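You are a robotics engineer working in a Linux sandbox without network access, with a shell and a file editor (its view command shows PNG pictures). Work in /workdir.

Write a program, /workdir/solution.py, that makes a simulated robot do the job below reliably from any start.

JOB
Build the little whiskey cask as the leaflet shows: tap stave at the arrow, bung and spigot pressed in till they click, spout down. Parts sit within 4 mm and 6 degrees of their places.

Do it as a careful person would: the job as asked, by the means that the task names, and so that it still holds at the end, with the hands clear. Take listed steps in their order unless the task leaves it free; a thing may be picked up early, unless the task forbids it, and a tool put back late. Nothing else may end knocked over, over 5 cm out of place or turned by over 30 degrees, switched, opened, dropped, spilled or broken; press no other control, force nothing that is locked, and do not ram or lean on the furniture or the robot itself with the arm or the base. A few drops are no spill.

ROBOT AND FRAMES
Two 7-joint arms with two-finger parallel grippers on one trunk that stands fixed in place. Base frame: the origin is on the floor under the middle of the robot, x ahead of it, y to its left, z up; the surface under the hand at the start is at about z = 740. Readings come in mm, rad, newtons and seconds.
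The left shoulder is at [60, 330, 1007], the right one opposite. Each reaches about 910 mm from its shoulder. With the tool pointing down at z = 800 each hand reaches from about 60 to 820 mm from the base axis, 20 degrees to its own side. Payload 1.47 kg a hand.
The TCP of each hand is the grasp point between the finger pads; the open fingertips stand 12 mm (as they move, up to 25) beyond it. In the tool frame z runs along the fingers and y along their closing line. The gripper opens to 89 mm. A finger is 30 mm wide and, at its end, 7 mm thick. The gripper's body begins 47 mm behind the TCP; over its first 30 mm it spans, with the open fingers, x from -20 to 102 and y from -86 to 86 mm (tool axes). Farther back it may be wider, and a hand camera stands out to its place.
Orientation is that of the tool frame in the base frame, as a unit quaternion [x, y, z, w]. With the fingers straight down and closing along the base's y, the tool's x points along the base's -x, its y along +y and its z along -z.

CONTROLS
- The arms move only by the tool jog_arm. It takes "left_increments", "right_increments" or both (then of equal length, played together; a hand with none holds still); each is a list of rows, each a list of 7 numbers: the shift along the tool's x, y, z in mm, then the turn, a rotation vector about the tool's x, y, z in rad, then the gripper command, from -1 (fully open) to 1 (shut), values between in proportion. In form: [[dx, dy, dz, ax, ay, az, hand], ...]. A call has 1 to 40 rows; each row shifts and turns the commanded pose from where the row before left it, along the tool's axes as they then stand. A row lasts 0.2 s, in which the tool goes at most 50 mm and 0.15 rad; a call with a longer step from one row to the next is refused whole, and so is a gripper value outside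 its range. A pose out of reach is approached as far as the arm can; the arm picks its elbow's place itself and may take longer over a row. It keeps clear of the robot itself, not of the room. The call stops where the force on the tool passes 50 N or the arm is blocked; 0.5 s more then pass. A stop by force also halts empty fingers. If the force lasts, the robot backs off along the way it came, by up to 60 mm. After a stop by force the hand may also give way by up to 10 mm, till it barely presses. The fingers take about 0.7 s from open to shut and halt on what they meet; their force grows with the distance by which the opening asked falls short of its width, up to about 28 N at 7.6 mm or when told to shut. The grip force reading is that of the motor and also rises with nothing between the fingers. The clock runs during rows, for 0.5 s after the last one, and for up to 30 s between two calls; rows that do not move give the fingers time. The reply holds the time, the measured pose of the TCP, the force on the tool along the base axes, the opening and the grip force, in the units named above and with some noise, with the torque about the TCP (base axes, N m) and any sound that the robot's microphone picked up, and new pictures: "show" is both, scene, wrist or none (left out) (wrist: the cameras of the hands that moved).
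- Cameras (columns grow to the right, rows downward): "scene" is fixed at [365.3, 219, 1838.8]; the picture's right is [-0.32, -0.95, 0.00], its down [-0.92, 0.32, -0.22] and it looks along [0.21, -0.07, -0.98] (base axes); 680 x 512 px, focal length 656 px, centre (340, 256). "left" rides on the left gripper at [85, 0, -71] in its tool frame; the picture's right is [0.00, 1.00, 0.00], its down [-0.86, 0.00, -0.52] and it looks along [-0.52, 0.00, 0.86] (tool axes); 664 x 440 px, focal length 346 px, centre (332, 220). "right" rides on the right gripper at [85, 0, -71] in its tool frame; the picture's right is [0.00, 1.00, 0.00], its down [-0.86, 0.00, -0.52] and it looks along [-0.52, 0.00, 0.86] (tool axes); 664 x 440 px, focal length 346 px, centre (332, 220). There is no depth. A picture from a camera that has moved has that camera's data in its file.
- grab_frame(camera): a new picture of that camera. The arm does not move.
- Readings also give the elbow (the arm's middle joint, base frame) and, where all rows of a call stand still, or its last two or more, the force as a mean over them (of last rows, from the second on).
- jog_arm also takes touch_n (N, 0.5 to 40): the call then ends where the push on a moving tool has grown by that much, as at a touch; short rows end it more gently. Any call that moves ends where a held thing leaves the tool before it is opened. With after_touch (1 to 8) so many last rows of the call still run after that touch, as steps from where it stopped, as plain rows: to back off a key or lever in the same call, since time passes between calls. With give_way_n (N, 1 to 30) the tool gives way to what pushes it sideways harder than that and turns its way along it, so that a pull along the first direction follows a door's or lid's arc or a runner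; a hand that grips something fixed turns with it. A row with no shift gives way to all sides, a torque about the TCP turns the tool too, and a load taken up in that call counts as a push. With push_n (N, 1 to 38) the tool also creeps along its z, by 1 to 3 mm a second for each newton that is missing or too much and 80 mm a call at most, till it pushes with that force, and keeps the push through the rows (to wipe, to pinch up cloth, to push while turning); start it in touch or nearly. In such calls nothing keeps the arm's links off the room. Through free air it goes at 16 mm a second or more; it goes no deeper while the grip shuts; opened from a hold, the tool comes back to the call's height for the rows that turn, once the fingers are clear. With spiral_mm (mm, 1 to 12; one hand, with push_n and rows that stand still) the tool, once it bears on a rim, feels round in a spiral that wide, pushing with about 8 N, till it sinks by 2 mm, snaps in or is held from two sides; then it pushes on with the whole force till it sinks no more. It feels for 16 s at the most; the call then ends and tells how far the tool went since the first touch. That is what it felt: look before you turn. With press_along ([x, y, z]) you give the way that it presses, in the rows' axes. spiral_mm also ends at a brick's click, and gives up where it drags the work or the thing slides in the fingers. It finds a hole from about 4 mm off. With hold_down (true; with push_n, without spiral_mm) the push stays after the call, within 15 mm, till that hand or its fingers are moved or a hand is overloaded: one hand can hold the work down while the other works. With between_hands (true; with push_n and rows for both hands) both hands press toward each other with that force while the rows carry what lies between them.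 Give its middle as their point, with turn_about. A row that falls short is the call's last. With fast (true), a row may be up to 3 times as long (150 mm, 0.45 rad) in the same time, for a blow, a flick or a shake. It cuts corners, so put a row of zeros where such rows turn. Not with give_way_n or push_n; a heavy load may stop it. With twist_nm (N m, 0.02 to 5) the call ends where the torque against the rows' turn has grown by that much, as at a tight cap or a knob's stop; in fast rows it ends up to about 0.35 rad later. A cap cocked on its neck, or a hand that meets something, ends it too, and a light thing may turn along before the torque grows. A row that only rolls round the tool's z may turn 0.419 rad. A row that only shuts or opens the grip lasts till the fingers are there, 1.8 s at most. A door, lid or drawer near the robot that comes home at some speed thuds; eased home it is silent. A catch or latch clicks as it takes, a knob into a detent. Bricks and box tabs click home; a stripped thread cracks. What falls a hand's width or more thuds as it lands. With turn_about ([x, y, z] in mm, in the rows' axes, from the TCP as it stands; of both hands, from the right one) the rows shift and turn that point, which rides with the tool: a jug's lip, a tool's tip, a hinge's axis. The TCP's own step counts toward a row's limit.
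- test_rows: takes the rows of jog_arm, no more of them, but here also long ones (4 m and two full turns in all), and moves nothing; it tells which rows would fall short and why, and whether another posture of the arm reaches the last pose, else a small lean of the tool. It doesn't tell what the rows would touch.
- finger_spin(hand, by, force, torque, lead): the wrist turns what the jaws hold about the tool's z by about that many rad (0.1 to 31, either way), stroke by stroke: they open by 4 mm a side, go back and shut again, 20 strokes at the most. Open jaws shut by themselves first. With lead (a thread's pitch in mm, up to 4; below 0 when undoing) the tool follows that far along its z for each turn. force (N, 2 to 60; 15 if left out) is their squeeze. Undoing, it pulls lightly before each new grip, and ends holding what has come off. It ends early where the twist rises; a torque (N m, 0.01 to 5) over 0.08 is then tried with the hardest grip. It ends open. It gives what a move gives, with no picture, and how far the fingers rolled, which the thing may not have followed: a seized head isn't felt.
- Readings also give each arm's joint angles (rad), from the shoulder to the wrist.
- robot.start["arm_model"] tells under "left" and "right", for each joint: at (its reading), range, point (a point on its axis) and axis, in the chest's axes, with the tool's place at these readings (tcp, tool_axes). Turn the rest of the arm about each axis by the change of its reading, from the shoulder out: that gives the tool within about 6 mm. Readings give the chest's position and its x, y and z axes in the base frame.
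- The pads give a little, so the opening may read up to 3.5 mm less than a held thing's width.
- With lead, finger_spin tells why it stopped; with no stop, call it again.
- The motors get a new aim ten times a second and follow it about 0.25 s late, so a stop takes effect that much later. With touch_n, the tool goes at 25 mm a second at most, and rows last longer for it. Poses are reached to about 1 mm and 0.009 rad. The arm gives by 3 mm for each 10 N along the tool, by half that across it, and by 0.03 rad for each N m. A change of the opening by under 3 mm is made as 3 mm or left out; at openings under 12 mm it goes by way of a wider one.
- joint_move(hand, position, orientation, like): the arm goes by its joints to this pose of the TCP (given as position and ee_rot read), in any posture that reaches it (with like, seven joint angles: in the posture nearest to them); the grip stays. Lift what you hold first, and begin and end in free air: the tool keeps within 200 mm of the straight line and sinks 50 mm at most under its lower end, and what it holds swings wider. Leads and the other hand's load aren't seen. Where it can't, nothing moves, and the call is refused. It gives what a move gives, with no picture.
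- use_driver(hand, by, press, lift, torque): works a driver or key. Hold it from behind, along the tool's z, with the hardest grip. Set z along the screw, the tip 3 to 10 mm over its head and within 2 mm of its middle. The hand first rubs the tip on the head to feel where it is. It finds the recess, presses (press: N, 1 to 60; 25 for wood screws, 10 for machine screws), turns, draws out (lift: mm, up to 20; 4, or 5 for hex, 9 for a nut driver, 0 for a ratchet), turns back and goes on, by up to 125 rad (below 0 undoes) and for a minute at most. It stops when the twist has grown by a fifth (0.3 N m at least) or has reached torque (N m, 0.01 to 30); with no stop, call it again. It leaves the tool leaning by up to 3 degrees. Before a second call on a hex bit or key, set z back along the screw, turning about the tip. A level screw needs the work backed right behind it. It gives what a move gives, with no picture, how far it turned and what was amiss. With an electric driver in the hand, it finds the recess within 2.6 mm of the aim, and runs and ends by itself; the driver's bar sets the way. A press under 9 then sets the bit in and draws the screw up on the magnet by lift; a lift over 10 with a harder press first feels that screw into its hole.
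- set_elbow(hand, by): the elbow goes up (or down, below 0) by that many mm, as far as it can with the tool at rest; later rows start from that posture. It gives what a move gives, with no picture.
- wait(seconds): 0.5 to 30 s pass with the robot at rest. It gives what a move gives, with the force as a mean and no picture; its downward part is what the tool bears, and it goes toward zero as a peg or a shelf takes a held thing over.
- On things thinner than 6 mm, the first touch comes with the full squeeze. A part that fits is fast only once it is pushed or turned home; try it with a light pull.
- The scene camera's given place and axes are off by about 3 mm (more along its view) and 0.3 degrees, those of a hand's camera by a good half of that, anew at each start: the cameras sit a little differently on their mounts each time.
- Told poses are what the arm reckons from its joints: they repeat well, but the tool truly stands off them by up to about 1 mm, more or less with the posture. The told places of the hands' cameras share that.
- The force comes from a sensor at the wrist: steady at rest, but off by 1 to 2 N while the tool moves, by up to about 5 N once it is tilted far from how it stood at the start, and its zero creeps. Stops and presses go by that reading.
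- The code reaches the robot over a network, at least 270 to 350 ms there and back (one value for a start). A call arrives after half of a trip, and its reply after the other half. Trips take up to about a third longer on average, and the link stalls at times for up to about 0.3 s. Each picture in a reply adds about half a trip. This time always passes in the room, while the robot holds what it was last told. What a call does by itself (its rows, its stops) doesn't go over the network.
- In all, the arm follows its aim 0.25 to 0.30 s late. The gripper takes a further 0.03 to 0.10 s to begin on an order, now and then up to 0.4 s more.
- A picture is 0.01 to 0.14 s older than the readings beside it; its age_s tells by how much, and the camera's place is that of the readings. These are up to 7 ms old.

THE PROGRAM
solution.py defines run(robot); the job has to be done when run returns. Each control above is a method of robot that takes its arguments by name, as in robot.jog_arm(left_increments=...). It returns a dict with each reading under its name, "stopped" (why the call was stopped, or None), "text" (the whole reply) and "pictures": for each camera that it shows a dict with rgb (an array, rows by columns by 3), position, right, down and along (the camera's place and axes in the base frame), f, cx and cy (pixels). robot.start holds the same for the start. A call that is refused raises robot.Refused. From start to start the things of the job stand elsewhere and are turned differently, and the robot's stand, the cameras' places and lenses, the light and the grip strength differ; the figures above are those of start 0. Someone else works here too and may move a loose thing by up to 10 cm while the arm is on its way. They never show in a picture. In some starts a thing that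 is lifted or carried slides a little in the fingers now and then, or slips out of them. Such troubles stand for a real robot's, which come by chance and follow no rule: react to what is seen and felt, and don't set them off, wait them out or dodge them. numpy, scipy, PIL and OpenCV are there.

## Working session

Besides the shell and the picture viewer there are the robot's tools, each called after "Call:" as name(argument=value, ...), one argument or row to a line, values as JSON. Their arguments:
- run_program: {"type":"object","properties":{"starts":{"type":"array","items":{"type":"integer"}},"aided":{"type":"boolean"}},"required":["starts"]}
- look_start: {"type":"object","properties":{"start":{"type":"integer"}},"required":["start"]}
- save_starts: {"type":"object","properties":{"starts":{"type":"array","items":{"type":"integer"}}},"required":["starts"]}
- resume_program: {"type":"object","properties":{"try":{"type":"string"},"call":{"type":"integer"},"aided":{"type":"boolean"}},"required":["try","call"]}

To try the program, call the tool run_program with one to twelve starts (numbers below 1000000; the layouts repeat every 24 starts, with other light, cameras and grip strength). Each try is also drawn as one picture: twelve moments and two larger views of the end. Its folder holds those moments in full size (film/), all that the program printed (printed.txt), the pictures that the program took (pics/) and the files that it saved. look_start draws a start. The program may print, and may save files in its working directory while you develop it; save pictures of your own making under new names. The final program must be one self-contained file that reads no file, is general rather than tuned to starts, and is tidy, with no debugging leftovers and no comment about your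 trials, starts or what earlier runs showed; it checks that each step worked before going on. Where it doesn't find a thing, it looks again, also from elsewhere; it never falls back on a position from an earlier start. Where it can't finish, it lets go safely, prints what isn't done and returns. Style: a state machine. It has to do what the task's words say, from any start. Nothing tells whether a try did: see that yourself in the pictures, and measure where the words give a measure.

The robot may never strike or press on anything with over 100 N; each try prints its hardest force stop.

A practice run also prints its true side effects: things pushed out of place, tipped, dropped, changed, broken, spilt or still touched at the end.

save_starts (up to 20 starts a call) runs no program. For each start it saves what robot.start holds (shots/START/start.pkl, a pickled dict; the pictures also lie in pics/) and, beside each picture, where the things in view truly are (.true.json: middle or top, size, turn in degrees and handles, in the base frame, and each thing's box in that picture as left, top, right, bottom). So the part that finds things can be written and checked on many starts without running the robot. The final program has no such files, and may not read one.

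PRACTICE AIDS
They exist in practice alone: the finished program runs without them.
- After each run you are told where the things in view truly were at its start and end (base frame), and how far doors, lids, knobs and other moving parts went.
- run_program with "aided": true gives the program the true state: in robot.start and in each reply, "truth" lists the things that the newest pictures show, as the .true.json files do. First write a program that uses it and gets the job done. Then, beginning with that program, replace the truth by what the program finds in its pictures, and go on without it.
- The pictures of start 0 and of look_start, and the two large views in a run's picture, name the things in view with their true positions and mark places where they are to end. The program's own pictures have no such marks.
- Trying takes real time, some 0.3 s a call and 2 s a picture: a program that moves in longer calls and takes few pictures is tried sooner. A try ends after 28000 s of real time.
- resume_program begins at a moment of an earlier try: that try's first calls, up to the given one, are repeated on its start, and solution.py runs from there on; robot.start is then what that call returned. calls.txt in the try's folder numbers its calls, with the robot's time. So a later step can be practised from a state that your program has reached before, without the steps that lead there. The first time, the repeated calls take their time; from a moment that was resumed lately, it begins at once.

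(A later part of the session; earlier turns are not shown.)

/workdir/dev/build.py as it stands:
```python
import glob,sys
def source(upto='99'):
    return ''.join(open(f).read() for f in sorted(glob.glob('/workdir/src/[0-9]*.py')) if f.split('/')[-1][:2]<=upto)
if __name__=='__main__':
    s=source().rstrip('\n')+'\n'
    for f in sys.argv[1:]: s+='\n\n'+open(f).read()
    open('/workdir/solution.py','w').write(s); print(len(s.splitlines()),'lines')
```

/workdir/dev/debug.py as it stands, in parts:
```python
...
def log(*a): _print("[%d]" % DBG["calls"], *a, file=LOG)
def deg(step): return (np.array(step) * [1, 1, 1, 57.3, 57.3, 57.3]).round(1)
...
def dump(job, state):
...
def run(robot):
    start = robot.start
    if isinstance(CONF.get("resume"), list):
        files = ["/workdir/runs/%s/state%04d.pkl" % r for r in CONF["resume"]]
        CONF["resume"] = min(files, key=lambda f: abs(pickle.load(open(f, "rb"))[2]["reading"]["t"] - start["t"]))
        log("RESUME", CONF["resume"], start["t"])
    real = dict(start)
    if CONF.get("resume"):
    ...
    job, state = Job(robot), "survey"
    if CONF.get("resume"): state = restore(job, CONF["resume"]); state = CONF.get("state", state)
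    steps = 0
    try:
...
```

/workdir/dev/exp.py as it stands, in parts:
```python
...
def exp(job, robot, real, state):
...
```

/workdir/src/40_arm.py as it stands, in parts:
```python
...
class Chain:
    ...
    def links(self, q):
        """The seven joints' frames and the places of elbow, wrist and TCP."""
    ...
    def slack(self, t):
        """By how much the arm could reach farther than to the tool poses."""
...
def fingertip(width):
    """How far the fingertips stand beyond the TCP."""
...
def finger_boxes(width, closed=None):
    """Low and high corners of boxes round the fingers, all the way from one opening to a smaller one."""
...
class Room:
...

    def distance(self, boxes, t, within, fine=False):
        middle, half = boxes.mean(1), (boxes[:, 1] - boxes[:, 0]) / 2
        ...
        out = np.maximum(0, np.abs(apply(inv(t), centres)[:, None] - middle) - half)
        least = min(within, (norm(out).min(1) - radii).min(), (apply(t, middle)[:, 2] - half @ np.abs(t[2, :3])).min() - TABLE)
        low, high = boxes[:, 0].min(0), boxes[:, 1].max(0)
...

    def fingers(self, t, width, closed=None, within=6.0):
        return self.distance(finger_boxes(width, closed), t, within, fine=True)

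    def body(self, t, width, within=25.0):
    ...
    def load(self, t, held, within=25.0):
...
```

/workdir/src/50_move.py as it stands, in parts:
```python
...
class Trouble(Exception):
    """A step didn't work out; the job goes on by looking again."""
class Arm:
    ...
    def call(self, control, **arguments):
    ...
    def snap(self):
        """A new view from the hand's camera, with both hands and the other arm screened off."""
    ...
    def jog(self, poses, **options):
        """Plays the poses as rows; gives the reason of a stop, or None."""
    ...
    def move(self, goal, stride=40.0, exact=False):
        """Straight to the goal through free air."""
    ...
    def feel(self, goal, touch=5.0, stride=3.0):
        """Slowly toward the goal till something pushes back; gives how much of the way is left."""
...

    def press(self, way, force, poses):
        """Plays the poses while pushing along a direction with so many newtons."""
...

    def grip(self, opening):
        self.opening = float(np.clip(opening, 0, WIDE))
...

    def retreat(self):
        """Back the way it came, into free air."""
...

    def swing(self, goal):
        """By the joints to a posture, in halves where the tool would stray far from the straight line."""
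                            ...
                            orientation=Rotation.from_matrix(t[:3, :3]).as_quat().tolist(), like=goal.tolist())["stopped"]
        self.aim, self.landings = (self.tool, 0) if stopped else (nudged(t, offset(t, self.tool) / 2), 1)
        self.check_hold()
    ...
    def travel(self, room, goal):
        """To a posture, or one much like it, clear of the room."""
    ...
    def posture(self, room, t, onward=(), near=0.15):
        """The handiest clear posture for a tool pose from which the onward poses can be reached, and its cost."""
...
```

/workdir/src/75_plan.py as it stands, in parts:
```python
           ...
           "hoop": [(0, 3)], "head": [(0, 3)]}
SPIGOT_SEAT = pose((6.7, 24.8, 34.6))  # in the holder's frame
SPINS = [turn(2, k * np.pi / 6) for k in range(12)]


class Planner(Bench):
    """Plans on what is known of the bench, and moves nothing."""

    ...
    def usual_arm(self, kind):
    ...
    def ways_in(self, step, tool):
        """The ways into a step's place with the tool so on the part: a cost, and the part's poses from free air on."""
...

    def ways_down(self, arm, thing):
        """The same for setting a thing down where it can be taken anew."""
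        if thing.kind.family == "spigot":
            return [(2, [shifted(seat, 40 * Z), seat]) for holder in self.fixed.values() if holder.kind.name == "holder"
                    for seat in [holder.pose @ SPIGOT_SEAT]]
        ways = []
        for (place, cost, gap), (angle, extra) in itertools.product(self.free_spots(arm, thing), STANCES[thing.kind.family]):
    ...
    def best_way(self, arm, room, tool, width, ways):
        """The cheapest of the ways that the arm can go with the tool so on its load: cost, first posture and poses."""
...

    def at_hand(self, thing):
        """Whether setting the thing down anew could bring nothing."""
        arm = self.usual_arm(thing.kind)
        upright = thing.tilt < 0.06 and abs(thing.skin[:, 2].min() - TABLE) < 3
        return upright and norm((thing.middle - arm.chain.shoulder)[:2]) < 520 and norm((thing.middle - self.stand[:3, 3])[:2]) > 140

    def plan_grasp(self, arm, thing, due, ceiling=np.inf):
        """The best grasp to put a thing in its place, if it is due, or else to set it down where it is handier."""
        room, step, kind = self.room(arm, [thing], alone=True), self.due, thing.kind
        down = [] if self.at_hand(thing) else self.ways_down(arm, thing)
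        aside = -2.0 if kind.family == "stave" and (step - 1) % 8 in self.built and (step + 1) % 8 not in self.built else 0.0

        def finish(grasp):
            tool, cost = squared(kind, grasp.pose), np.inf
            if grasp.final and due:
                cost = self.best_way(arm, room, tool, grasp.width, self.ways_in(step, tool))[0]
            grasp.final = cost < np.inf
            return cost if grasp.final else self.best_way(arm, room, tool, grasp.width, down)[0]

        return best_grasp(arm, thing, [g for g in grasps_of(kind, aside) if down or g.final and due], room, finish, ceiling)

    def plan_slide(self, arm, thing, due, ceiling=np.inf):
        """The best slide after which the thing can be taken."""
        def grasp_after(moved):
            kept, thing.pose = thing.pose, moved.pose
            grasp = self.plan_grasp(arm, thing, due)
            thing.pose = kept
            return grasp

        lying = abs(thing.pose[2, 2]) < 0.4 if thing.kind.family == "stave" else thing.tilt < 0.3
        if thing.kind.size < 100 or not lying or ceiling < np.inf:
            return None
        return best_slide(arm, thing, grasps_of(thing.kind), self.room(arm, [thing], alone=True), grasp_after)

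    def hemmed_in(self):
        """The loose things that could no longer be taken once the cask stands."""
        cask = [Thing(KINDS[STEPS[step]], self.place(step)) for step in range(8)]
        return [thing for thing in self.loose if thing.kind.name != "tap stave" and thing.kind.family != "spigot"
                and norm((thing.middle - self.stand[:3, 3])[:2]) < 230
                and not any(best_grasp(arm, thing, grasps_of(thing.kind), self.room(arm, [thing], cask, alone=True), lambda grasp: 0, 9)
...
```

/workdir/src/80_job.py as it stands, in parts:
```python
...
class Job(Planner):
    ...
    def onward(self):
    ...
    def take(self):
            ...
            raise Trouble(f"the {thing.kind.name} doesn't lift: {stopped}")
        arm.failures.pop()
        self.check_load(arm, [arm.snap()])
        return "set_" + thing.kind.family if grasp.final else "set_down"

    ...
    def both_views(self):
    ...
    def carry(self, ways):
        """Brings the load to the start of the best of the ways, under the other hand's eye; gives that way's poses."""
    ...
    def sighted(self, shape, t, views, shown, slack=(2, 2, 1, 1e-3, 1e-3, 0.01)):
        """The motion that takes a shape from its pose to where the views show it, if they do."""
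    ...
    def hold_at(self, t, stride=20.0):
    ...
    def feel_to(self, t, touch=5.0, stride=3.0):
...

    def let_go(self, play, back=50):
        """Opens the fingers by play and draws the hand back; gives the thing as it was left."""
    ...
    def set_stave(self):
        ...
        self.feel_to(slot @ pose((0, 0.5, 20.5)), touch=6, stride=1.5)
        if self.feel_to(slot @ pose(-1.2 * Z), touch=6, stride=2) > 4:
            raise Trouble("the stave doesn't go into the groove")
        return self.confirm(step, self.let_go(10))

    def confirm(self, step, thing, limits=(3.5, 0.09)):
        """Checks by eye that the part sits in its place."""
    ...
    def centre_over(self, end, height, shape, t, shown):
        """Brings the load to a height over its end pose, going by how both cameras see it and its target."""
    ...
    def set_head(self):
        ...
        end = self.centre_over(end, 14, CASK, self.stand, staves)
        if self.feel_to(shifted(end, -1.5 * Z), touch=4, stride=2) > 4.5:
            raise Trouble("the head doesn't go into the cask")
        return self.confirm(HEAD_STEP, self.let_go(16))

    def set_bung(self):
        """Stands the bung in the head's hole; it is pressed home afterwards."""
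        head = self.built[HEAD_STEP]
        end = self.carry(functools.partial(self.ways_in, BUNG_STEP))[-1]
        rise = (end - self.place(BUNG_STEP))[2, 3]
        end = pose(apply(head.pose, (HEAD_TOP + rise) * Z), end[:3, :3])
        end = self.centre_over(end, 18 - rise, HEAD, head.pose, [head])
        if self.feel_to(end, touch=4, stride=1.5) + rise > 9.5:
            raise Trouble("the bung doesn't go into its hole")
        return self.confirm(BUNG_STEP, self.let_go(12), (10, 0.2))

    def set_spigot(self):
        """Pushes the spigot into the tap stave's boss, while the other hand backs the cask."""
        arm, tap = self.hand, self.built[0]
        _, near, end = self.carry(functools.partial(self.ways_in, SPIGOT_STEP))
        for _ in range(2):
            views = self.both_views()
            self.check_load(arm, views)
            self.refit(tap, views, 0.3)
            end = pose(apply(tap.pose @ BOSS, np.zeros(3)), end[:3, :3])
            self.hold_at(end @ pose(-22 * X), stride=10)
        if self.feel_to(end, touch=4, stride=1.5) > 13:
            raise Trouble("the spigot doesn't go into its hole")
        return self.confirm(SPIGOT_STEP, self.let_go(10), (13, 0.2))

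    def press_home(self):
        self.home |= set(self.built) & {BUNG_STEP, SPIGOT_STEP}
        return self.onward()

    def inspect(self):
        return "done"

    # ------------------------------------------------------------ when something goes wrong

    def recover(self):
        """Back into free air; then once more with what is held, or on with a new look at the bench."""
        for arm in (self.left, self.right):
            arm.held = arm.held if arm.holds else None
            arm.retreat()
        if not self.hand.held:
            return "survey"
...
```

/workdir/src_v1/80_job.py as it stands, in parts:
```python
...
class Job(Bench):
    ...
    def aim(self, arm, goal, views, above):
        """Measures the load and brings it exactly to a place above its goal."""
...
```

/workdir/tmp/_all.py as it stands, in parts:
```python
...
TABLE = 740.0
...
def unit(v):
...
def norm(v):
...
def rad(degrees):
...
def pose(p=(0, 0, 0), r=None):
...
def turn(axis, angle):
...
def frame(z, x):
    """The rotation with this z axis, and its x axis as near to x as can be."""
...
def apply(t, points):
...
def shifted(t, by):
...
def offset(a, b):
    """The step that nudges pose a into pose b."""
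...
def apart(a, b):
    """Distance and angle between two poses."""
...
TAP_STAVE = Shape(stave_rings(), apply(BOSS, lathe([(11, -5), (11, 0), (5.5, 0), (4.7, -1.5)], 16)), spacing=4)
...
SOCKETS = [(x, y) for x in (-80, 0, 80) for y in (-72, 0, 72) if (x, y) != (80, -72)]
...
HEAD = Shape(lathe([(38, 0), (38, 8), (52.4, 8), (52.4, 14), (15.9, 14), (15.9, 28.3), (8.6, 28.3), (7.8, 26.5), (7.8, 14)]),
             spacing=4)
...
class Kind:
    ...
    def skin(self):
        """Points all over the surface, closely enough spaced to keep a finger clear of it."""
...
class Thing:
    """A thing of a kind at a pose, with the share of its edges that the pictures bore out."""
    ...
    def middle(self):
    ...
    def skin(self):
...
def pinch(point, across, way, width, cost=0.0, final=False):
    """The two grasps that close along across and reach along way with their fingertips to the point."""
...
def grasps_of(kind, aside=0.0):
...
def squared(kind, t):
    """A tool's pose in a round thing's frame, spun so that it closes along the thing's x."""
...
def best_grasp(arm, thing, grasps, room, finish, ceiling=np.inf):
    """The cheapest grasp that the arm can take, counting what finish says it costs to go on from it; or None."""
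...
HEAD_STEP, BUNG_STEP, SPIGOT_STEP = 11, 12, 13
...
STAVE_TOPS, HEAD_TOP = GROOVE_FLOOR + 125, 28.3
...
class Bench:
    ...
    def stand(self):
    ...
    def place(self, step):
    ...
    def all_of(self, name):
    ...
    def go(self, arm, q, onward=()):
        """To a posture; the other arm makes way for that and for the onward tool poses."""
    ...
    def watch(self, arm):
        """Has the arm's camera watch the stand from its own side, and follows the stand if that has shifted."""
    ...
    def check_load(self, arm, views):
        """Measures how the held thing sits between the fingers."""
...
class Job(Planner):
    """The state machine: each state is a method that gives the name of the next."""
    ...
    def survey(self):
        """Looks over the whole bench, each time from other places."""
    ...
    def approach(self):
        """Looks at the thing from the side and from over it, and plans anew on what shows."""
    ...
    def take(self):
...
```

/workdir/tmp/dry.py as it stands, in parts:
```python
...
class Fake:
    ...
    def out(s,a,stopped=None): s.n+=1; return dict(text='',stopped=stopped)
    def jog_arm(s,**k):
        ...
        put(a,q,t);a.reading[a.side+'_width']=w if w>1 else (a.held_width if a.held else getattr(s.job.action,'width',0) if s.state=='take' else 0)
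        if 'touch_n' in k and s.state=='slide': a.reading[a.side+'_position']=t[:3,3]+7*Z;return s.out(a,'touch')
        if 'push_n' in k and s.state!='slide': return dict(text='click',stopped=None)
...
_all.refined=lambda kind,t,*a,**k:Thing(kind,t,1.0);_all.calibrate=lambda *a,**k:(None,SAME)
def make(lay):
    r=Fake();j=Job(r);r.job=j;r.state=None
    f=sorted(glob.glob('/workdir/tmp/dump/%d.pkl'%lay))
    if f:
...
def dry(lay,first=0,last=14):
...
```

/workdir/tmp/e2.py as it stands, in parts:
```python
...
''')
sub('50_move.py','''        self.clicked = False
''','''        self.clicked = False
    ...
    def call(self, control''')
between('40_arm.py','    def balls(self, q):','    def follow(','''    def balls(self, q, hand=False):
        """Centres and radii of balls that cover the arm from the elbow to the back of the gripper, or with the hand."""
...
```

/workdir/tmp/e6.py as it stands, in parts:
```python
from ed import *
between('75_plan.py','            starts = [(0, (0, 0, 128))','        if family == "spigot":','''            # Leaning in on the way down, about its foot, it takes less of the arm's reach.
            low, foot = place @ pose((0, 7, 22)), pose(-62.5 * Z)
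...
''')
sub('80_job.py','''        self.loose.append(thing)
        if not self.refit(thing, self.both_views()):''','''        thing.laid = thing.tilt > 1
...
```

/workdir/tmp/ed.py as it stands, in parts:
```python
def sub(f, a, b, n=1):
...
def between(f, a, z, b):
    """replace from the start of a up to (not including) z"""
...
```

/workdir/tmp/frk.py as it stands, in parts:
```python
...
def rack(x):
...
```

Call:
resume_program(
  try="014_start231",
  call=408,
)

```text
start 231: the program ran to its end; ended at 739 s after 30 calls; force stops 0; side effects: cask stave is still touched; picture: runs/017_start231/film.png
truly, at the start (base frame, mm): cask stand middle [489.0, 132.0, 761.0], turned 91.0 degrees; tap stave middle [566.0, 407.0, 808.0], turned -90.0 degrees; oak stave middle [568.0, 335.0, 808.0], turned -90.0 degrees; oak stave middle [444.0, 291.0, 748.0], turned 155.0 degrees; oak stave middle [643.0, 497.0, 748.0], turned 89.0 degrees; oak stave middle [648.0, 335.0, 808.0], turned -90.0 degrees; oak stave middle [664.0, 202.0, 748.0], turned -107.0 degrees; oak stave middle [713.0, 506.0, 802.0], turned -90.0 degrees; oak stave middle [779.0, 375.0, 748.0], turned -9.0 degrees; iron hoop middle [513.0, -39.0, 746.0], turned -107.0 degrees; copper hoop middle [718.0, -55.0, 746.0], turned -90.0 degrees; brass hoop middle [489.0, -206.0, 746.0], turned 155.0 degrees; cask head middle [766.0, -238.0, 754.0], turned -169.0 degrees; bung middle [745.0, 81.0, 752.0], turned 102.0 degrees; brass spigot middle [660.0, 105.0, 773.0], turned -87.0 degrees; tap holder middle [660.0, 79.0, 753.0], turned -87.0 degrees
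truly, at the end (base frame, mm): cask stand middle [489.0, 132.0, 761.0], turned 91.0 degrees; tap stave middle [529.0, 133.0, 826.0], turned 91.0 degrees; oak stave middle [475.0, 183.0, 826.0], turned -180.0 degrees; oak stave middle [425.0, 132.0, 826.0], turned -88.0 degrees; oak stave middle [377.0, 221.0, 748.0], turned -12.0 degrees; oak stave middle [511.0, 169.0, 826.0], turned 136.0 degrees; oak stave middle [475.0, 80.0, 827.0], turned 1.0 degrees; oak stave middle [439.0, 168.0, 826.0], turned -135.0 degrees; oak stave middle [779.0, 375.0, 748.0], turned -9.0 degrees; iron hoop middle [513.0, -39.0, 746.0], turned -107.0 degrees; copper hoop middle [718.0, -55.0, 746.0], turned -90.0 degrees; brass hoop middle [489.0, -206.0, 746.0], turned 155.0 degrees; cask head middle [766.0, -238.0, 754.0], turned -169.0 degrees; bung middle [745.0, 81.0, 752.0], turned 102.0 degrees; brass spigot middle [660.0, 105.0, 773.0], turned -87.0 degrees; tap holder middle [660.0, 79.0, 753.0], turned -87.0 degrees
[476.2  84.4 906.2] [ 0.  -0.1 -0.7] [ 0.01 -0.01  0.01]
[476.2  84.4 904.7] [ 0.1  0.1 -0.8] [-0.01  0.02  0.02]
[476.   84.5 903.2] [ 0.2 -0.1 -0.9] [0.03 0.03 0.02]
[476.1  84.1 901.2] [ 0.3 -0.5 -0.5] [-0.06  0.03  0.  ]
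[476.3  84.1 900.2] [ 0.5 -0.9  0.1] [-0.11 -0.02 -0.01]
[476.2  83.8 898.5] [ 0.  -0.3 -1. ] [-0.06  0.01  0.  ]
[476.1  83.9 897.5] [ 0.3 -0.3 -0.8] [-0.01  0.05  0.  ]
[476.1  83.9 895.5] [ 0.5 -0.1 -0.6] [-0.01 -0.02 -0.02]
[476.   83.8 894.4] [ 0.3  0.  -0.5] [-0.02 -0.02 -0.01]
[476.2  83.6 892. ] [ 0.5  0.  -1. ] [-0.05  0.02 -0.01]
[476.   83.5 890.7] [ 0.4 -0.3 -0.7] [0.01 0.01 0.  ]
[476.   83.9 889.9] [ 0.5 -0.4 -0.4] [-0.06  0.04  0.  ]
[476.1  83.6 888.6] [ 0.4 -0.3 -0.8] [-0.02  0.02  0.  ]
[476.3  83.6 886.2] [ 0.3  0.1 -0.6] [-0.06  0.04  0.01]
END done built 6 calls 422
```

```bash
cd /workdir
python3 - <<'EOF'
import sys;sys.path.insert(0,'/workdir/tmp')
from ed import *
between('50_move.py','    def swing(self, goal):','        self.aim, self.landings = (self.tool, 0)','''    def swing(self, goal, halvings=4):
        """By the joints to a posture; in halves where the tool would stray far from the straight line, or finds no way."""
        t, path = self.chain.tool(goal), self.chain.links(np.linspace(self.q, goal, 13))[3]
        try:
            if norm(path - np.linspace(path[0], path[-1], 13)).max() > 150 or path[:, 2].min() < path[[0, -1], 2].min() - 35:
                raise Trouble(f"the {self.side} hand would swing too wide")
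            stopped = self.call("joint_move", hand=self.side, position=t[:3, 3].tolist(),
                                orientation=Rotation.from_matrix(t[:3, :3]).as_quat().tolist(), like=goal.tolist())["stopped"]
        except Trouble:
            if not halvings:
                raise
            self.swing((self.q + goal) / 2, halvings - 1)
            return self.swing(goal, halvings - 1)
''')
between('50_move.py','    def press(self, way, force, poses):','    def grip(','''    def press(self, way, force, poses=None, **options):
        """Plays the poses, or stands still, while pushing along a direction with so many newtons."""
        self.jog(poses or [self.aim] * 4, push_n=force, press_along=(way @ self.aim[:3, :3]).tolist(), **options)

    def shove(self, way, most):
        """Pushes ever harder along a direction, by so many mm at the most; gives whether that brought a click."""
        start, rest = self.tool, self.force
        self.trail.append(start)
        for _ in range(int(most / 1.5)):
            if self.jog([shifted(self.aim, 1.5 * way)]) or self.clicked or (rest - self.force) @ way > 41:
                break
        pushed = max(0, (rest - self.force) @ way)
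        self.jog([shifted(self.aim, -0.2 * pushed * way)])
        self.aim = self.tool
        return self.clicked

''')
# fingertips may brush the bench
sub('40_arm.py','''    def distance(self, boxes, t, within, fine=False):''','''    def distance(self, boxes, t, within, fine=False, floor=TABLE):''')
sub('40_arm.py','''(apply(t, middle)[:, 2] - half @ np.abs(t[2, :3])).min() - TABLE)''','''(apply(t, middle)[:, 2] - half @ np.abs(t[2, :3])).min() - floor)''')
sub('40_arm.py','''        return self.distance(finger_boxes(width, closed), t, within, fine=True)''','''        """The fingers' clearance; they may brush the bench."""
        return self.distance(finger_boxes(width, closed), t, within, fine=True, floor=TABLE - 1.5)''')

# planner: seats for the spigot
sub('75_plan.py','''SPIGOT_SEAT = pose((6.7, 24.8, 34.6))  # in the holder's frame
SPINS = [turn(2, k * np.pi / 6) for k in range(12)]
''','''SPINS = [turn(2, k * np.pi / 6) for k in range(12)]
# Where the spigot rests upright with its spout in a hole: in the holder's ring, or at either end of a socket of the rack.
SEATS = {"holder": [pose((0, -28, 29.6)) @ spin @ pose(19.4 * X) for spin in SPINS],
         "rack": [pose((x, y, 29)) @ spin @ pose(30.7 * X) for x, y in SOCKETS for spin in SPINS[3::6]]}
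''')
between('75_plan.py','''        if thing.kind.family == "spigot":
            return [(2,''','''        ways = []''','''        if thing.kind.family == "spigot":
            return [(2, [shifted(seat, 45 * Z), seat]) for seat in self.seats(thing)]
''')
sub('75_plan.py','''    def ways_down(self, arm, thing):''','''    def seats(self, spigot):
        """Some free seats from which the spigot can be taken to its place."""
        arm, seats = self.usual_arm(spigot.kind), []
        every = [base.pose @ seat for name, base in self.fixed.items() for seat in SEATS.get(name, [])]
        for seat in sorted(every, key=lambda t: -min(arm.chain.slack(t @ turn(0, np.pi)), 120) - norm((t - self.stand)[:2, 3]) / 3):
            free = all(norm(other.dots - seat[:3, 3]).min() > 45 for other in self.loose if other is not spigot)
            if free and len(seats) < 5 and sum(apart(seat, other)[1] < 0.7 for other in seats) < 2:
                seats += [seat] * bool(self.grasp_for(arm, Thing(spigot.kind, seat), self.room(arm, [spigot], alone=True), True, [], 7))
        return seats

    def ways_down(self, arm, thing):''')
between('75_plan.py','    def at_hand(self, thing):','    def plan_slide(','''    def at_hand(self, thing):
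        """Whether setting the thing down anew could bring nothing."""
        arm = self.usual_arm(thing.kind)
        upright = thing.tilt < 0.06 and abs(thing.skin[:, 2].min() - TABLE) < 3
        return upright and norm((thing.middle - arm.chain.shoulder)[:2]) < 520 and norm((thing.middle - self.stand[:3, 3])[:2]) > 140

    def grasp_for(self, arm, thing, room, due, down, ceiling):
        """The best grasp to put a thing in its place, if it is due, or else to set it down by one of those ways."""
        step, kind = self.due, thing.kind
        aside = -2.0 if kind.family == "stave" and (step - 1) % 8 in self.built and (step + 1) % 8 not in self.built else 0.0

        def finish(grasp):
            tool, cost = squared(kind, grasp.pose), np.inf
            if grasp.final and due:
                cost = self.best_way(arm, room, tool, grasp.width, self.ways_in(step, tool))[0]
            grasp.final = cost < np.inf
            return cost if grasp.final else self.best_way(arm, room, tool, grasp.width, down)[0]

        return best_grasp(arm, thing, [g for g in grasps_of(kind, aside) if down or g.final and due], room, finish, ceiling)

    def plan_grasp(self, arm, thing, due, ceiling=np.inf):
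        down = [] if self.at_hand(thing) else self.ways_down(arm, thing)
        return self.grasp_for(arm, thing, self.room(arm, [thing], alone=True), due, down, ceiling)

    def plan_poke(self, arm, point, way, alone):
        """The posture 30 mm short of pushing the shut fingertips on a point along a direction, and the tool's pose there."""
        room, best = self.room(arm, alone=alone), (np.inf, None, None)
        for lean, spin, roll in itertools.product(rad([0, 14, 28, 42, 56]), SPINS, SPINS[::3]):
            r = frame(way, Z + 0.01 * X) @ (spin @ turn(1, lean) @ roll)[:3, :3]
            tool = pose(point, r) @ pose(-np.sign((way @ r).round(2)) * (14.6, 6, fingertip(0)))
            start = shifted(tool, -30 * way)
            if 3 * lean + 0.3 < best[0] and r[2, 2] < -0.3 and min(room.body(t, 0) for t in (tool, start)) > 12:
                q, cost = arm.posture(room, start, [shifted(tool, 15 * way)], near=0.05)
                best = min(best, (cost + 3 * lean, q, tool), key=lambda option: option[0])
        if best[1] is None:
            raise Trouble(f"the {arm.side} hand can't get at the cask")
        return best[1:]

''')

# job
sub('80_job.py','''        arm.failures.pop()
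        self.check_load(arm, [arm.snap()])
''','''        arm.failures.pop()
''')
sub('80_job.py','''    def let_go(self, play, back=50):''','''    def work_in(self, t, enough, width=3):
        """Feels the load toward a pose; where it catches more than enough short of that, feels round for the way in."""
        arm, way = self.hand, unit((t - self.hand.load.pose)[:3, 3])
        if self.feel_to(t, touch=5, stride=2) > enough:
            arm.press(way, 9, spiral_mm=width)
        if (t - arm.load.pose)[:3, 3] @ way > enough:
            raise Trouble(f"the {arm.held.kind.name} doesn't go in")

    def poke(self, arm, point, way):
        """Sets the shut fingertips of an empty hand against a point of the cask."""
        arm.grip(0)
        q, tool = self.plan_poke(arm, point, way, alone=not arm.other.held)
        if arm.other.held:
            arm.travel(self.room(arm), q)
        else:
            self.go(arm, q, [tool])
        arm.move(shifted(tool, -7 * way), stride=10, exact=True)
        if not 0.5 < arm.feel(shifted(tool, 7 * way), touch=3, stride=1.5) < 13:
            raise Trouble(f"the {arm.side} fingertips don't meet the cask as they should")

    def hold_cask(self, arm):
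        self.poke(arm, apply(self.built[BUNG_STEP].pose, 15 * Z), -Z)
        for force in (12, 22, 32):
            arm.press(-Z, force, hold_down=True)

    def let_go(self, play, back=50):''')
sub('80_job.py','''        if self.feel_to(slot @ pose(-1.2 * Z), touch=6, stride=2) > 4:
            raise Trouble("the stave doesn't go into the groove")
''','''        self.work_in(slot @ pose(-1.2 * Z), 4, width=2)
''')
sub('80_job.py','''        if self.feel_to(shifted(end, -1.5 * Z), touch=4, stride=2) > 4.5:
            raise Trouble("the head doesn't go into the cask")
''','''        self.work_in(shifted(end, -1.5 * Z), 4.5)
''')
between('80_job.py','    def set_bung(self):','    # ------------------------------------------------------------ when something goes wrong','''    def set_bung(self):
        """Stands the bung in the head's hole; it is pressed home afterwards."""
        head = self.built[HEAD_STEP]
        end = self.carry(functools.partial(self.ways_in, BUNG_STEP))[-1]
        rise = (end - self.place(BUNG_STEP))[2, 3]
        end = pose(apply(head.pose, (HEAD_TOP + rise) * Z), end[:3, :3])
        end = self.centre_over(end, 19 - rise, HEAD, head.pose, [head])
        self.hand.clicked = False
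        self.work_in(end, 9.5 - rise)
        self.home |= {BUNG_STEP} if self.hand.clicked else set()
        return self.confirm(BUNG_STEP, self.let_go(12), (10, 0.2))

    def set_spigot(self):
        """Pushes the spigot into the tap stave's boss, while the other hand holds the cask down."""
        arm = self.hand
        end = self.carry(functools.partial(self.ways_in, SPIGOT_STEP))[-1]
        for _ in range(2):
            views = self.both_views()
            self.check_load(arm, views)
            goal = self.sighted(TAP_STAVE, self.place(0), views, [self.built[0]]) @ end
            self.hold_at(goal @ pose(-22 * X), stride=10)
        arm.clicked = False
        self.work_in(goal, 12)
        self.hold_cask(arm.other)
        self.home |= {SPIGOT_STEP} if arm.shove(goal[:3, 0], 28) else set()
        spigot = self.let_go(10)
        arm.other.retreat()
        self.watch(arm.other)
        return self.confirm(SPIGOT_STEP, spigot, (13, 0.2))

    def press_home(self):
        """Pushes the bung or the spigot with the fingertips till it clicks."""
        step = min({BUNG_STEP, SPIGOT_STEP} - self.home)
        arm, part = self.hand, self.built[step]
        point, way = (15 * Z, -Z) if step == BUNG_STEP else (-27 * X, self.place(step)[:3, 0])
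        arm.clicked = False
        self.poke(arm, apply(part.pose, point), way)
        if step == SPIGOT_STEP:
            self.hold_cask(arm.other)
        clicked = arm.shove(way, 28)
        arm.retreat()
        arm.other.retreat()
        if not clicked:
            raise Trouble(f"the {part.kind.name} doesn't click")
        self.home.add(step)
        part.pose = shifted(part.pose, way * (way @ (self.place(step) - part.pose)[:3, 3]))
        return self.onward()

    def inspect(self):
        return "done"

''')
sub('tmp/dry.py' if 0 else '/workdir/tmp/dry.py',"def make(lay):","SPIGOT_SEAT=pose((6.7,24.8,34.6))\ndef make(lay):")
sub('/workdir/tmp/dry.py',"""if 'touch_n' in k and s.state=='slide':""","""if s.state in('press_home','set_spigot') and len(k[a.side+'_increments'])==1 and abs(norm(np.array(k[a.side+'_increments'][0][:3]))-1.5)<1e-3: return dict(text='click',stopped=None)
        if 'touch_n' in k and w<1 and not a.held: a.reading[a.side+'_position']=t[:3,3]-7*unit(t[:3,:3]@np.array(r[:3]));return s.out(a,'touch')
        if 'touch_n' in k and s.state=='slide':""")
EOF
mkdir -p tmp/dump; for s in 216 225 227 231; do cp $(ls runs/014_start$s/state*.pkl | head -1) tmp/dump/$((s%24)).pkl; done; cd tmp; time python3 dry.py 12 14 0 9 11 15
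```

```text
 0 bu~7.0 bu!3.3 sp~3.5 sp!2.0 15s 81 calls
 9 sp~3.9 [choose: no bung can be taken [([807.0, 38.0, 751.0], 90)]] sp!2.7 11s 51 calls
11 bu!4.7 sp!2.8 7s 52 calls
15 bu~6.1 bu!4.5 sp~3.4 sp!1.8 [set_spigot: the right hand can't get at the cask ] 11s 82 calls
real	0m45.077s
user	0m56.384s
sys	0m0.344s
```

```bash
cd /workdir; sed -i 's/    if isinstance(CONF.get("resume"), list):/    if start["t"] < 0.1: CONF["resume"] = None\n    if isinstance(CONF.get("resume"), list):/' dev/debug.py
cat > dev/exp.py <<'EOF'
def exp(job, robot, real, state):
    if real["t"] > 1:
        Job.hold_cask = lambda self, arm: None
        return state
    job.survey(); dump(job, "choose"); arm = job.left
    t0 = time.time(); thing = None
    trials = list(itertools.product((75, 45, 60, 30), (4, 25, -12, 36, 14, -28)))
    for lean, height in trials:
        if lean == 30 and height < 10 or time.time() - t0 > 800: continue
        downs = [s for s in job.all_of("stave") if s.pose[2, 1] < -0.95]
        if not downs: break
        if thing not in downs:
            thing = max(downs, key=lambda s: min(min(norm(o.dots - s.middle).min() for o in job.things if o is not s), 110) - norm(s.middle[:2] - (480, 350)) / 5)
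        way = np.sin(rad(lean)) * Y - np.cos(rad(lean)) * Z
        grasps = list(pinch((0, 2, height) + way * (12 / max(np.sin(rad(lean)), 0.5)), X, way, 44.0 - abs(height) / 14, 0))
        def plan():
            room = job.room(arm, [thing], alone=True)
            down = [w for w in job.ways_down(arm, thing) if w[1][-1][2, 2] > 0.9]
            return best_grasp(arm, thing, grasps, room, lambda g: job.best_way(arm, room, g.pose, g.width, down)[0])
        arm.failures = []
        job.hand, job.thing, job.plan, job.action = arm, thing, plan, plan()
        tag = "TRIAL %d %d" % (lean, height)
        if job.action is None: log(tag, "no plan"); continue
        try:
            if job.approach() != "take": log(tag, "no plan 2"); continue
            g = job.action; job.take(); w1 = arm.width; before = arm.held.pose; q = arm.q
            job.carry(lambda tool: [w for w in job.ways_down(arm, arm.load) if w[1][-1][2, 2] > 0.9])
            job.check_load(arm, job.both_views())
            log(tag, "cost %.1f width %.1f %.1f %.1f" % (g.cost, g.width, w1, arm.width), deg(offset(before, arm.held.pose)), "%.2f" % arm.held.score, "grip", arm.reading["left_grasp_force"])
            job.go(arm, q); job.hold_at(shifted(thing.pose, 12 * Z)); job.feel_to(shifted(thing.pose, 0.5 * Z), 3, 1.5); job.let_go(16)
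            job.loose.append(thing)
        except Trouble as e:
            log(tag, "FAILED", e)
            s = job.step("recover")
            while s not in ("choose", "give_up", "done"): s = job.step(s)
            job.troubles = 0
EOF
echo 'dict(resume=[("014_start231",772)],exp=1,troubles=2)' > dev/conf.txt; python3 dev/build.py dev/debug.py; tail -2 runs/014_start231/calls.txt
```

```text
2520 lines
770 1276.2 s grab_frame
771 1276.8 s grab_frame
```

Call:
resume_program(
  try="014_start231",
  call=771,
)

```text
start 231: the program ran to its end; ended at 1319 s after 22 calls; force stops 0; side effects: cask bung is still touched; picture: runs/018_start231/film.png
truly, at the start (base frame, mm): cask stand middle [489.0, 132.0, 761.0], turned 91.0 degrees; tap stave middle [566.0, 407.0, 808.0], turned -90.0 degrees; oak stave middle [568.0, 335.0, 808.0], turned -90.0 degrees; oak stave middle [444.0, 291.0, 748.0], turned 155.0 degrees; oak stave middle [643.0, 497.0, 748.0], turned 89.0 degrees; oak stave middle [648.0, 335.0, 808.0], turned -90.0 degrees; oak stave middle [664.0, 202.0, 748.0], turned -107.0 degrees; oak stave middle [713.0, 506.0, 802.0], turned -90.0 degrees; oak stave middle [779.0, 375.0, 748.0], turned -9.0 degrees; iron hoop middle [513.0, -39.0, 746.0], turned -107.0 degrees; copper hoop middle [718.0, -55.0, 746.0], turned -90.0 degrees; brass hoop middle [489.0, -206.0, 746.0], turned 155.0 degrees; cask head middle [766.0, -238.0, 754.0], turned -169.0 degrees; bung middle [745.0, 81.0, 752.0], turned 102.0 degrees; brass spigot middle [660.0, 105.0, 773.0], turned -87.0 degrees; tap holder middle [660.0, 79.0, 753.0], turned -87.0 degrees
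truly, at the end (base frame, mm): cask stand middle [489.0, 132.0, 761.0], turned 91.0 degrees; tap stave middle [527.0, 132.0, 827.0], turned 91.0 degrees; oak stave middle [475.0, 183.0, 827.0], turned -178.0 degrees; oak stave middle [428.0, 129.0, 827.0], turned -89.0 degrees; oak stave middle [385.0, 217.0, 748.0], turned -19.0 degrees; oak stave middle [511.0, 169.0, 827.0], turned 135.0 degrees; oak stave middle [477.0, 83.0, 827.0], turned 1.0 degrees; oak stave middle [439.0, 167.0, 827.0], turned -133.0 degrees; oak stave middle [344.0, 243.0, 748.0], turned -20.0 degrees; iron hoop middle [477.0, 132.0, 836.0], turned -31.0 degrees; copper hoop middle [475.0, 132.0, 854.0], turned -86.0 degrees; brass hoop middle [475.0, 133.0, 871.0], turned -136.0 degrees; cask head middle [476.0, 131.0, 904.0], turned -64.0 degrees; bung middle [400.0, 300.0, 797.0], turned -171.0 degrees; brass spigot middle [660.0, 105.0, 773.0], turned -87.0 degrees; stave holder middle [641.0, 334.0, 750.0], turned -89.0 degrees
set_down: the bung can't be made out in the hand
set_down: the bung can't be made out in the hand
END recover built 12 calls 794
```

Call:
run_program(
  starts=[255,249,240,279],
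)

```text
start 255: the program ran to its end; ended at 167 s after 83 calls; force stops 0; side effects: none; picture: runs/019_start255/film.png
truly, at the start (base frame, mm): cask stand middle [489.0, 131.0, 761.0], turned 91.0 degrees; tap stave middle [566.0, 407.0, 808.0], turned -90.0 degrees; oak stave middle [568.0, 335.0, 808.0], turned -90.0 degrees; oak stave middle [444.0, 291.0, 748.0], turned 155.0 degrees; oak stave middle [643.0, 497.0, 748.0], turned 89.0 degrees; oak stave middle [648.0, 335.0, 808.0], turned -90.0 degrees; oak stave middle [664.0, 202.0, 748.0], turned -107.0 degrees; oak stave middle [713.0, 505.0, 802.0], turned -90.0 degrees; oak stave middle [779.0, 374.0, 748.0], turned -9.0 degrees; iron hoop middle [513.0, -39.0, 746.0], turned -107.0 degrees; copper hoop middle [718.0, -55.0, 746.0], turned -90.0 degrees; brass hoop middle [489.0, -206.0, 746.0], turned 155.0 degrees; cask head middle [766.0, -239.0, 754.0], turned -169.0 degrees; bung middle [745.0, 81.0, 752.0], turned 102.0 degrees; brass spigot middle [660.0, 104.0, 773.0], turned -87.0 degrees; stave holder middle [650.0, 335.0, 750.0], turned -90.0 degrees
truly, at the end (base frame, mm): cask stand middle [489.0, 131.0, 761.0], turned 91.0 degrees; tap stave middle [566.0, 407.0, 808.0], turned -90.0 degrees; oak stave middle [568.0, 335.0, 808.0], turned -90.0 degrees; oak stave middle [444.0, 293.0, 748.0], turned 154.0 degrees; oak stave middle [643.0, 497.0, 748.0], turned 89.0 degrees; oak stave middle [648.0, 335.0, 808.0], turned -90.0 degrees; oak stave middle [664.0, 202.0, 748.0], turned -107.0 degrees; oak stave middle [713.0, 505.0, 802.0], turned -90.0 degrees; oak stave middle [779.0, 374.0, 748.0], turned -9.0 degrees; iron hoop middle [513.0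, -39.0, 746.0], turned -107.0 degrees; copper hoop middle [718.0, -55.0, 746.0], turned -90.0 degrees; brass hoop middle [489.0, -206.0, 746.0], turned 155.0 degrees; cask head middle [766.0, -239.0, 754.0], turned -169.0 degrees; bung middle [745.0, 81.0, 752.0], turned 102.0 degrees; brass spigot middle [660.0, 104.0, 773.0], turned -87.0 degrees; stave holder middle [650.0, 335.0, 750.0], turned -90.0 degrees
END done built 0 calls 83

start 249: the program ran to its end; ended at 505 s after 276 calls; force stops 0; side effects: none; picture: runs/019_start249/film.png
truly, at the start (base frame, mm): cask stand middle [560.0, 58.0, 761.0], turned -98.0 degrees; tap stave middle [566.0, 357.0, 808.0], turned -90.0 degrees; oak stave middle [370.0, 273.0, 748.0], turned 38.0 degrees; oak stave middle [545.0, 251.0, 762.0], turned 98.0 degrees; oak stave middle [623.0, 461.0, 748.0], turned 23.0 degrees; oak stave middle [648.0, 285.0, 808.0], turned -90.0 degrees; oak stave middle [618.0, 232.0, 808.0], turned 18.0 degrees; oak stave middle [844.0, 440.0, 748.0], turned -103.0 degrees; oak stave middle [761.0, 302.0, 761.0], turned 95.0 degrees; iron hoop middle [522.0, -104.0, 746.0], turned -89.0 degrees; copper hoop middle [731.0, -74.0, 746.0], turned -95.0 degrees; brass hoop middle [538.0, -262.0, 746.0], turned -171.0 degrees; cask head middle [830.0, -235.0, 754.0], turned -80.0 degrees; bung middle [805.0, 38.0, 752.0], turned -18.0 degrees; brass spigot middle [738.0, 111.0, 773.0], turned -95.0 degrees; finial middle [570.0, -405.0, 759.0], turned -90.0 degrees
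truly, at the end (base frame, mm): cask stand middle [560.0, 58.0, 761.0], turned -98.0 degrees; tap stave middle [566.0, 357.0, 808.0], turned -90.0 degrees; oak stave middle [370.0, 265.0, 748.0], turned 34.0 degrees; oak stave middle [545.0, 251.0, 762.0], turned 98.0 degrees; oak stave middle [623.0, 461.0, 748.0], turned 23.0 degrees; oak stave middle [648.0, 285.0, 808.0], turned -90.0 degrees; oak stave middle [618.0, 232.0, 808.0], turned 18.0 degrees; oak stave middle [844.0, 440.0, 748.0], turned -103.0 degrees; oak stave middle [761.0, 302.0, 761.0], turned 95.0 degrees; iron hoop middle [522.0, -104.0, 746.0], turned -89.0 degrees; copper hoop middle [731.0, -74.0, 746.0], turned -95.0 degrees; brass hoop middle [538.0, -262.0, 746.0], turned -171.0 degrees; cask head middle [830.0, -235.0, 754.0], turned -80.0 degrees; bung middle [805.0, 38.0, 752.0], turned -18.0 degrees; brass spigot middle [738.0, 111.0, 773.0], turned -95.0 degrees; stave holder middle [650.0, 285.0, 750.0], turned -90.0 degrees
END done built 0 calls 276

start 240: the program ran to its end; ended at 92 s after 37 calls; force stops 0; side effects: none; picture: runs/019_start240/film.png
truly, at the start (base frame, mm): cask stand middle [509.0, 125.0, 761.0], turned -91.0 degrees; tap stave middle [542.0, 460.0, 808.0], turned -101.0 degrees; oak stave middle [531.0, 389.0, 808.0], turned -100.0 degrees; oak stave middle [509.0, 321.0, 808.0], turned -100.0 degrees; oak stave middle [688.0, 483.0, 749.0], turned -99.0 degrees; oak stave middle [593.0, 482.0, 754.0], turned 163.0 degrees; oak stave middle [541.0, 308.0, 799.0], turned -119.0 degrees; oak stave middle [900.0, 415.0, 748.0], turned -165.0 degrees; oak stave middle [808.0, 397.0, 748.0], turned 172.0 degrees; iron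 hoop middle [528.0, -62.0, 746.0], turned 90.0 degrees; copper hoop middle [708.0, -57.0, 746.0], turned -86.0 degrees; brass hoop middle [516.0, -211.0, 746.0], turned 112.0 degrees; cask head middle [774.0, -216.0, 754.0], turned 81.0 degrees; bung middle [763.0, 63.0, 752.0], turned 91.0 degrees; brass spigot middle [676.0, 107.0, 773.0], turned -86.0 degrees; stave holder middle [612.0, 374.0, 750.0], turned -100.0 degrees
truly, at the end (base frame, mm): cask stand middle [509.0, 125.0, 761.0], turned -91.0 degrees; tap stave middle [542.0, 460.0, 808.0], turned -101.0 degrees; oak stave middle [531.0, 389.0, 808.0], turned -100.0 degrees; oak stave middle [509.0, 321.0, 808.0], turned -100.0 degrees; oak stave middle [688.0, 483.0, 749.0], turned -99.0 degrees; oak stave middle [593.0, 482.0, 754.0], turned 163.0 degrees; oak stave middle [541.0, 308.0, 799.0], turned -119.0 degrees; oak stave middle [900.0, 415.0, 748.0], turned -165.0 degrees; oak stave middle [808.0, 397.0, 748.0], turned 172.0 degrees; iron hoop middle [528.0, -62.0, 746.0], turned 90.0 degrees; copper hoop middle [708.0, -57.0, 746.0], turned -86.0 degrees; brass hoop middle [516.0, -211.0, 746.0], turned 112.0 degrees; cask head middle [774.0, -216.0, 754.0], turned 81.0 degrees; bung middle [763.0, 63.0, 752.0], turned 91.0 degrees; brass spigot middle [676.0, 107.0, 773.0], turned -86.0 degrees; tap holder middle [677.0, 82.0, 753.0], turned -86.0 degrees
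END done built 0 calls 37

start 279: the program ran to its end; ended at 592 s after 319 calls; force stops 0; side effects: none; picture: runs/019_start279/film.png
truly, at the start (base frame, mm): cask stand middle [489.0, 132.0, 761.0], turned 91.0 degrees; tap stave middle [566.0, 407.0, 808.0], turned -90.0 degrees; oak stave middle [568.0, 335.0, 808.0], turned -90.0 degrees; oak stave middle [444.0, 291.0, 748.0], turned 155.0 degrees; oak stave middle [643.0, 497.0, 748.0], turned 89.0 degrees; oak stave middle [648.0, 335.0, 808.0], turned -90.0 degrees; oak stave middle [664.0, 202.0, 748.0], turned -107.0 degrees; oak stave middle [713.0, 506.0, 802.0], turned -90.0 degrees; oak stave middle [779.0, 375.0, 748.0], turned -9.0 degrees; iron hoop middle [513.0, -39.0, 746.0], turned -107.0 degrees; copper hoop middle [718.0, -55.0, 746.0], turned -90.0 degrees; brass hoop middle [489.0, -206.0, 746.0], turned 155.0 degrees; cask head middle [766.0, -238.0, 754.0], turned -169.0 degrees; bung middle [745.0, 81.0, 752.0], turned 102.0 degrees; brass spigot middle [660.0, 105.0, 773.0], turned -87.0 degrees; tap holder middle [660.0, 79.0, 753.0], turned -87.0 degrees
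truly, at the end (base frame, mm): cask stand middle [489.0, 132.0, 761.0], turned 91.0 degrees; tap stave middle [566.0, 407.0, 808.0], turned -90.0 degrees; oak stave middle [568.0, 335.0, 808.0], turned -90.0 degrees; oak stave middle [334.0, 295.0, 748.0], turned 169.0 degrees; oak stave middle [643.0, 497.0, 748.0], turned 89.0 degrees; oak stave middle [648.0, 335.0, 808.0], turned -90.0 degrees; oak stave middle [664.0, 202.0, 748.0], turned -107.0 degrees; oak stave middle [713.0, 506.0, 802.0], turned -90.0 degrees; oak stave middle [779.0, 375.0, 748.0], turned -9.0 degrees; iron hoop middle [513.0, -39.0, 746.0], turned -107.0 degrees; copper hoop middle [718.0, -55.0, 746.0], turned -90.0 degrees; brass hoop middle [489.0, -206.0, 746.0], turned 155.0 degrees; cask head middle [766.0, -238.0, 754.0], turned -169.0 degrees; bung middle [745.0, 81.0, 752.0], turned 102.0 degrees; brass spigot middle [660.0, 105.0, 773.0], turned -87.0 degrees; stave holder middle [650.0, 335.0, 750.0], turned -90.0 degrees
END done built 0 calls 318
```

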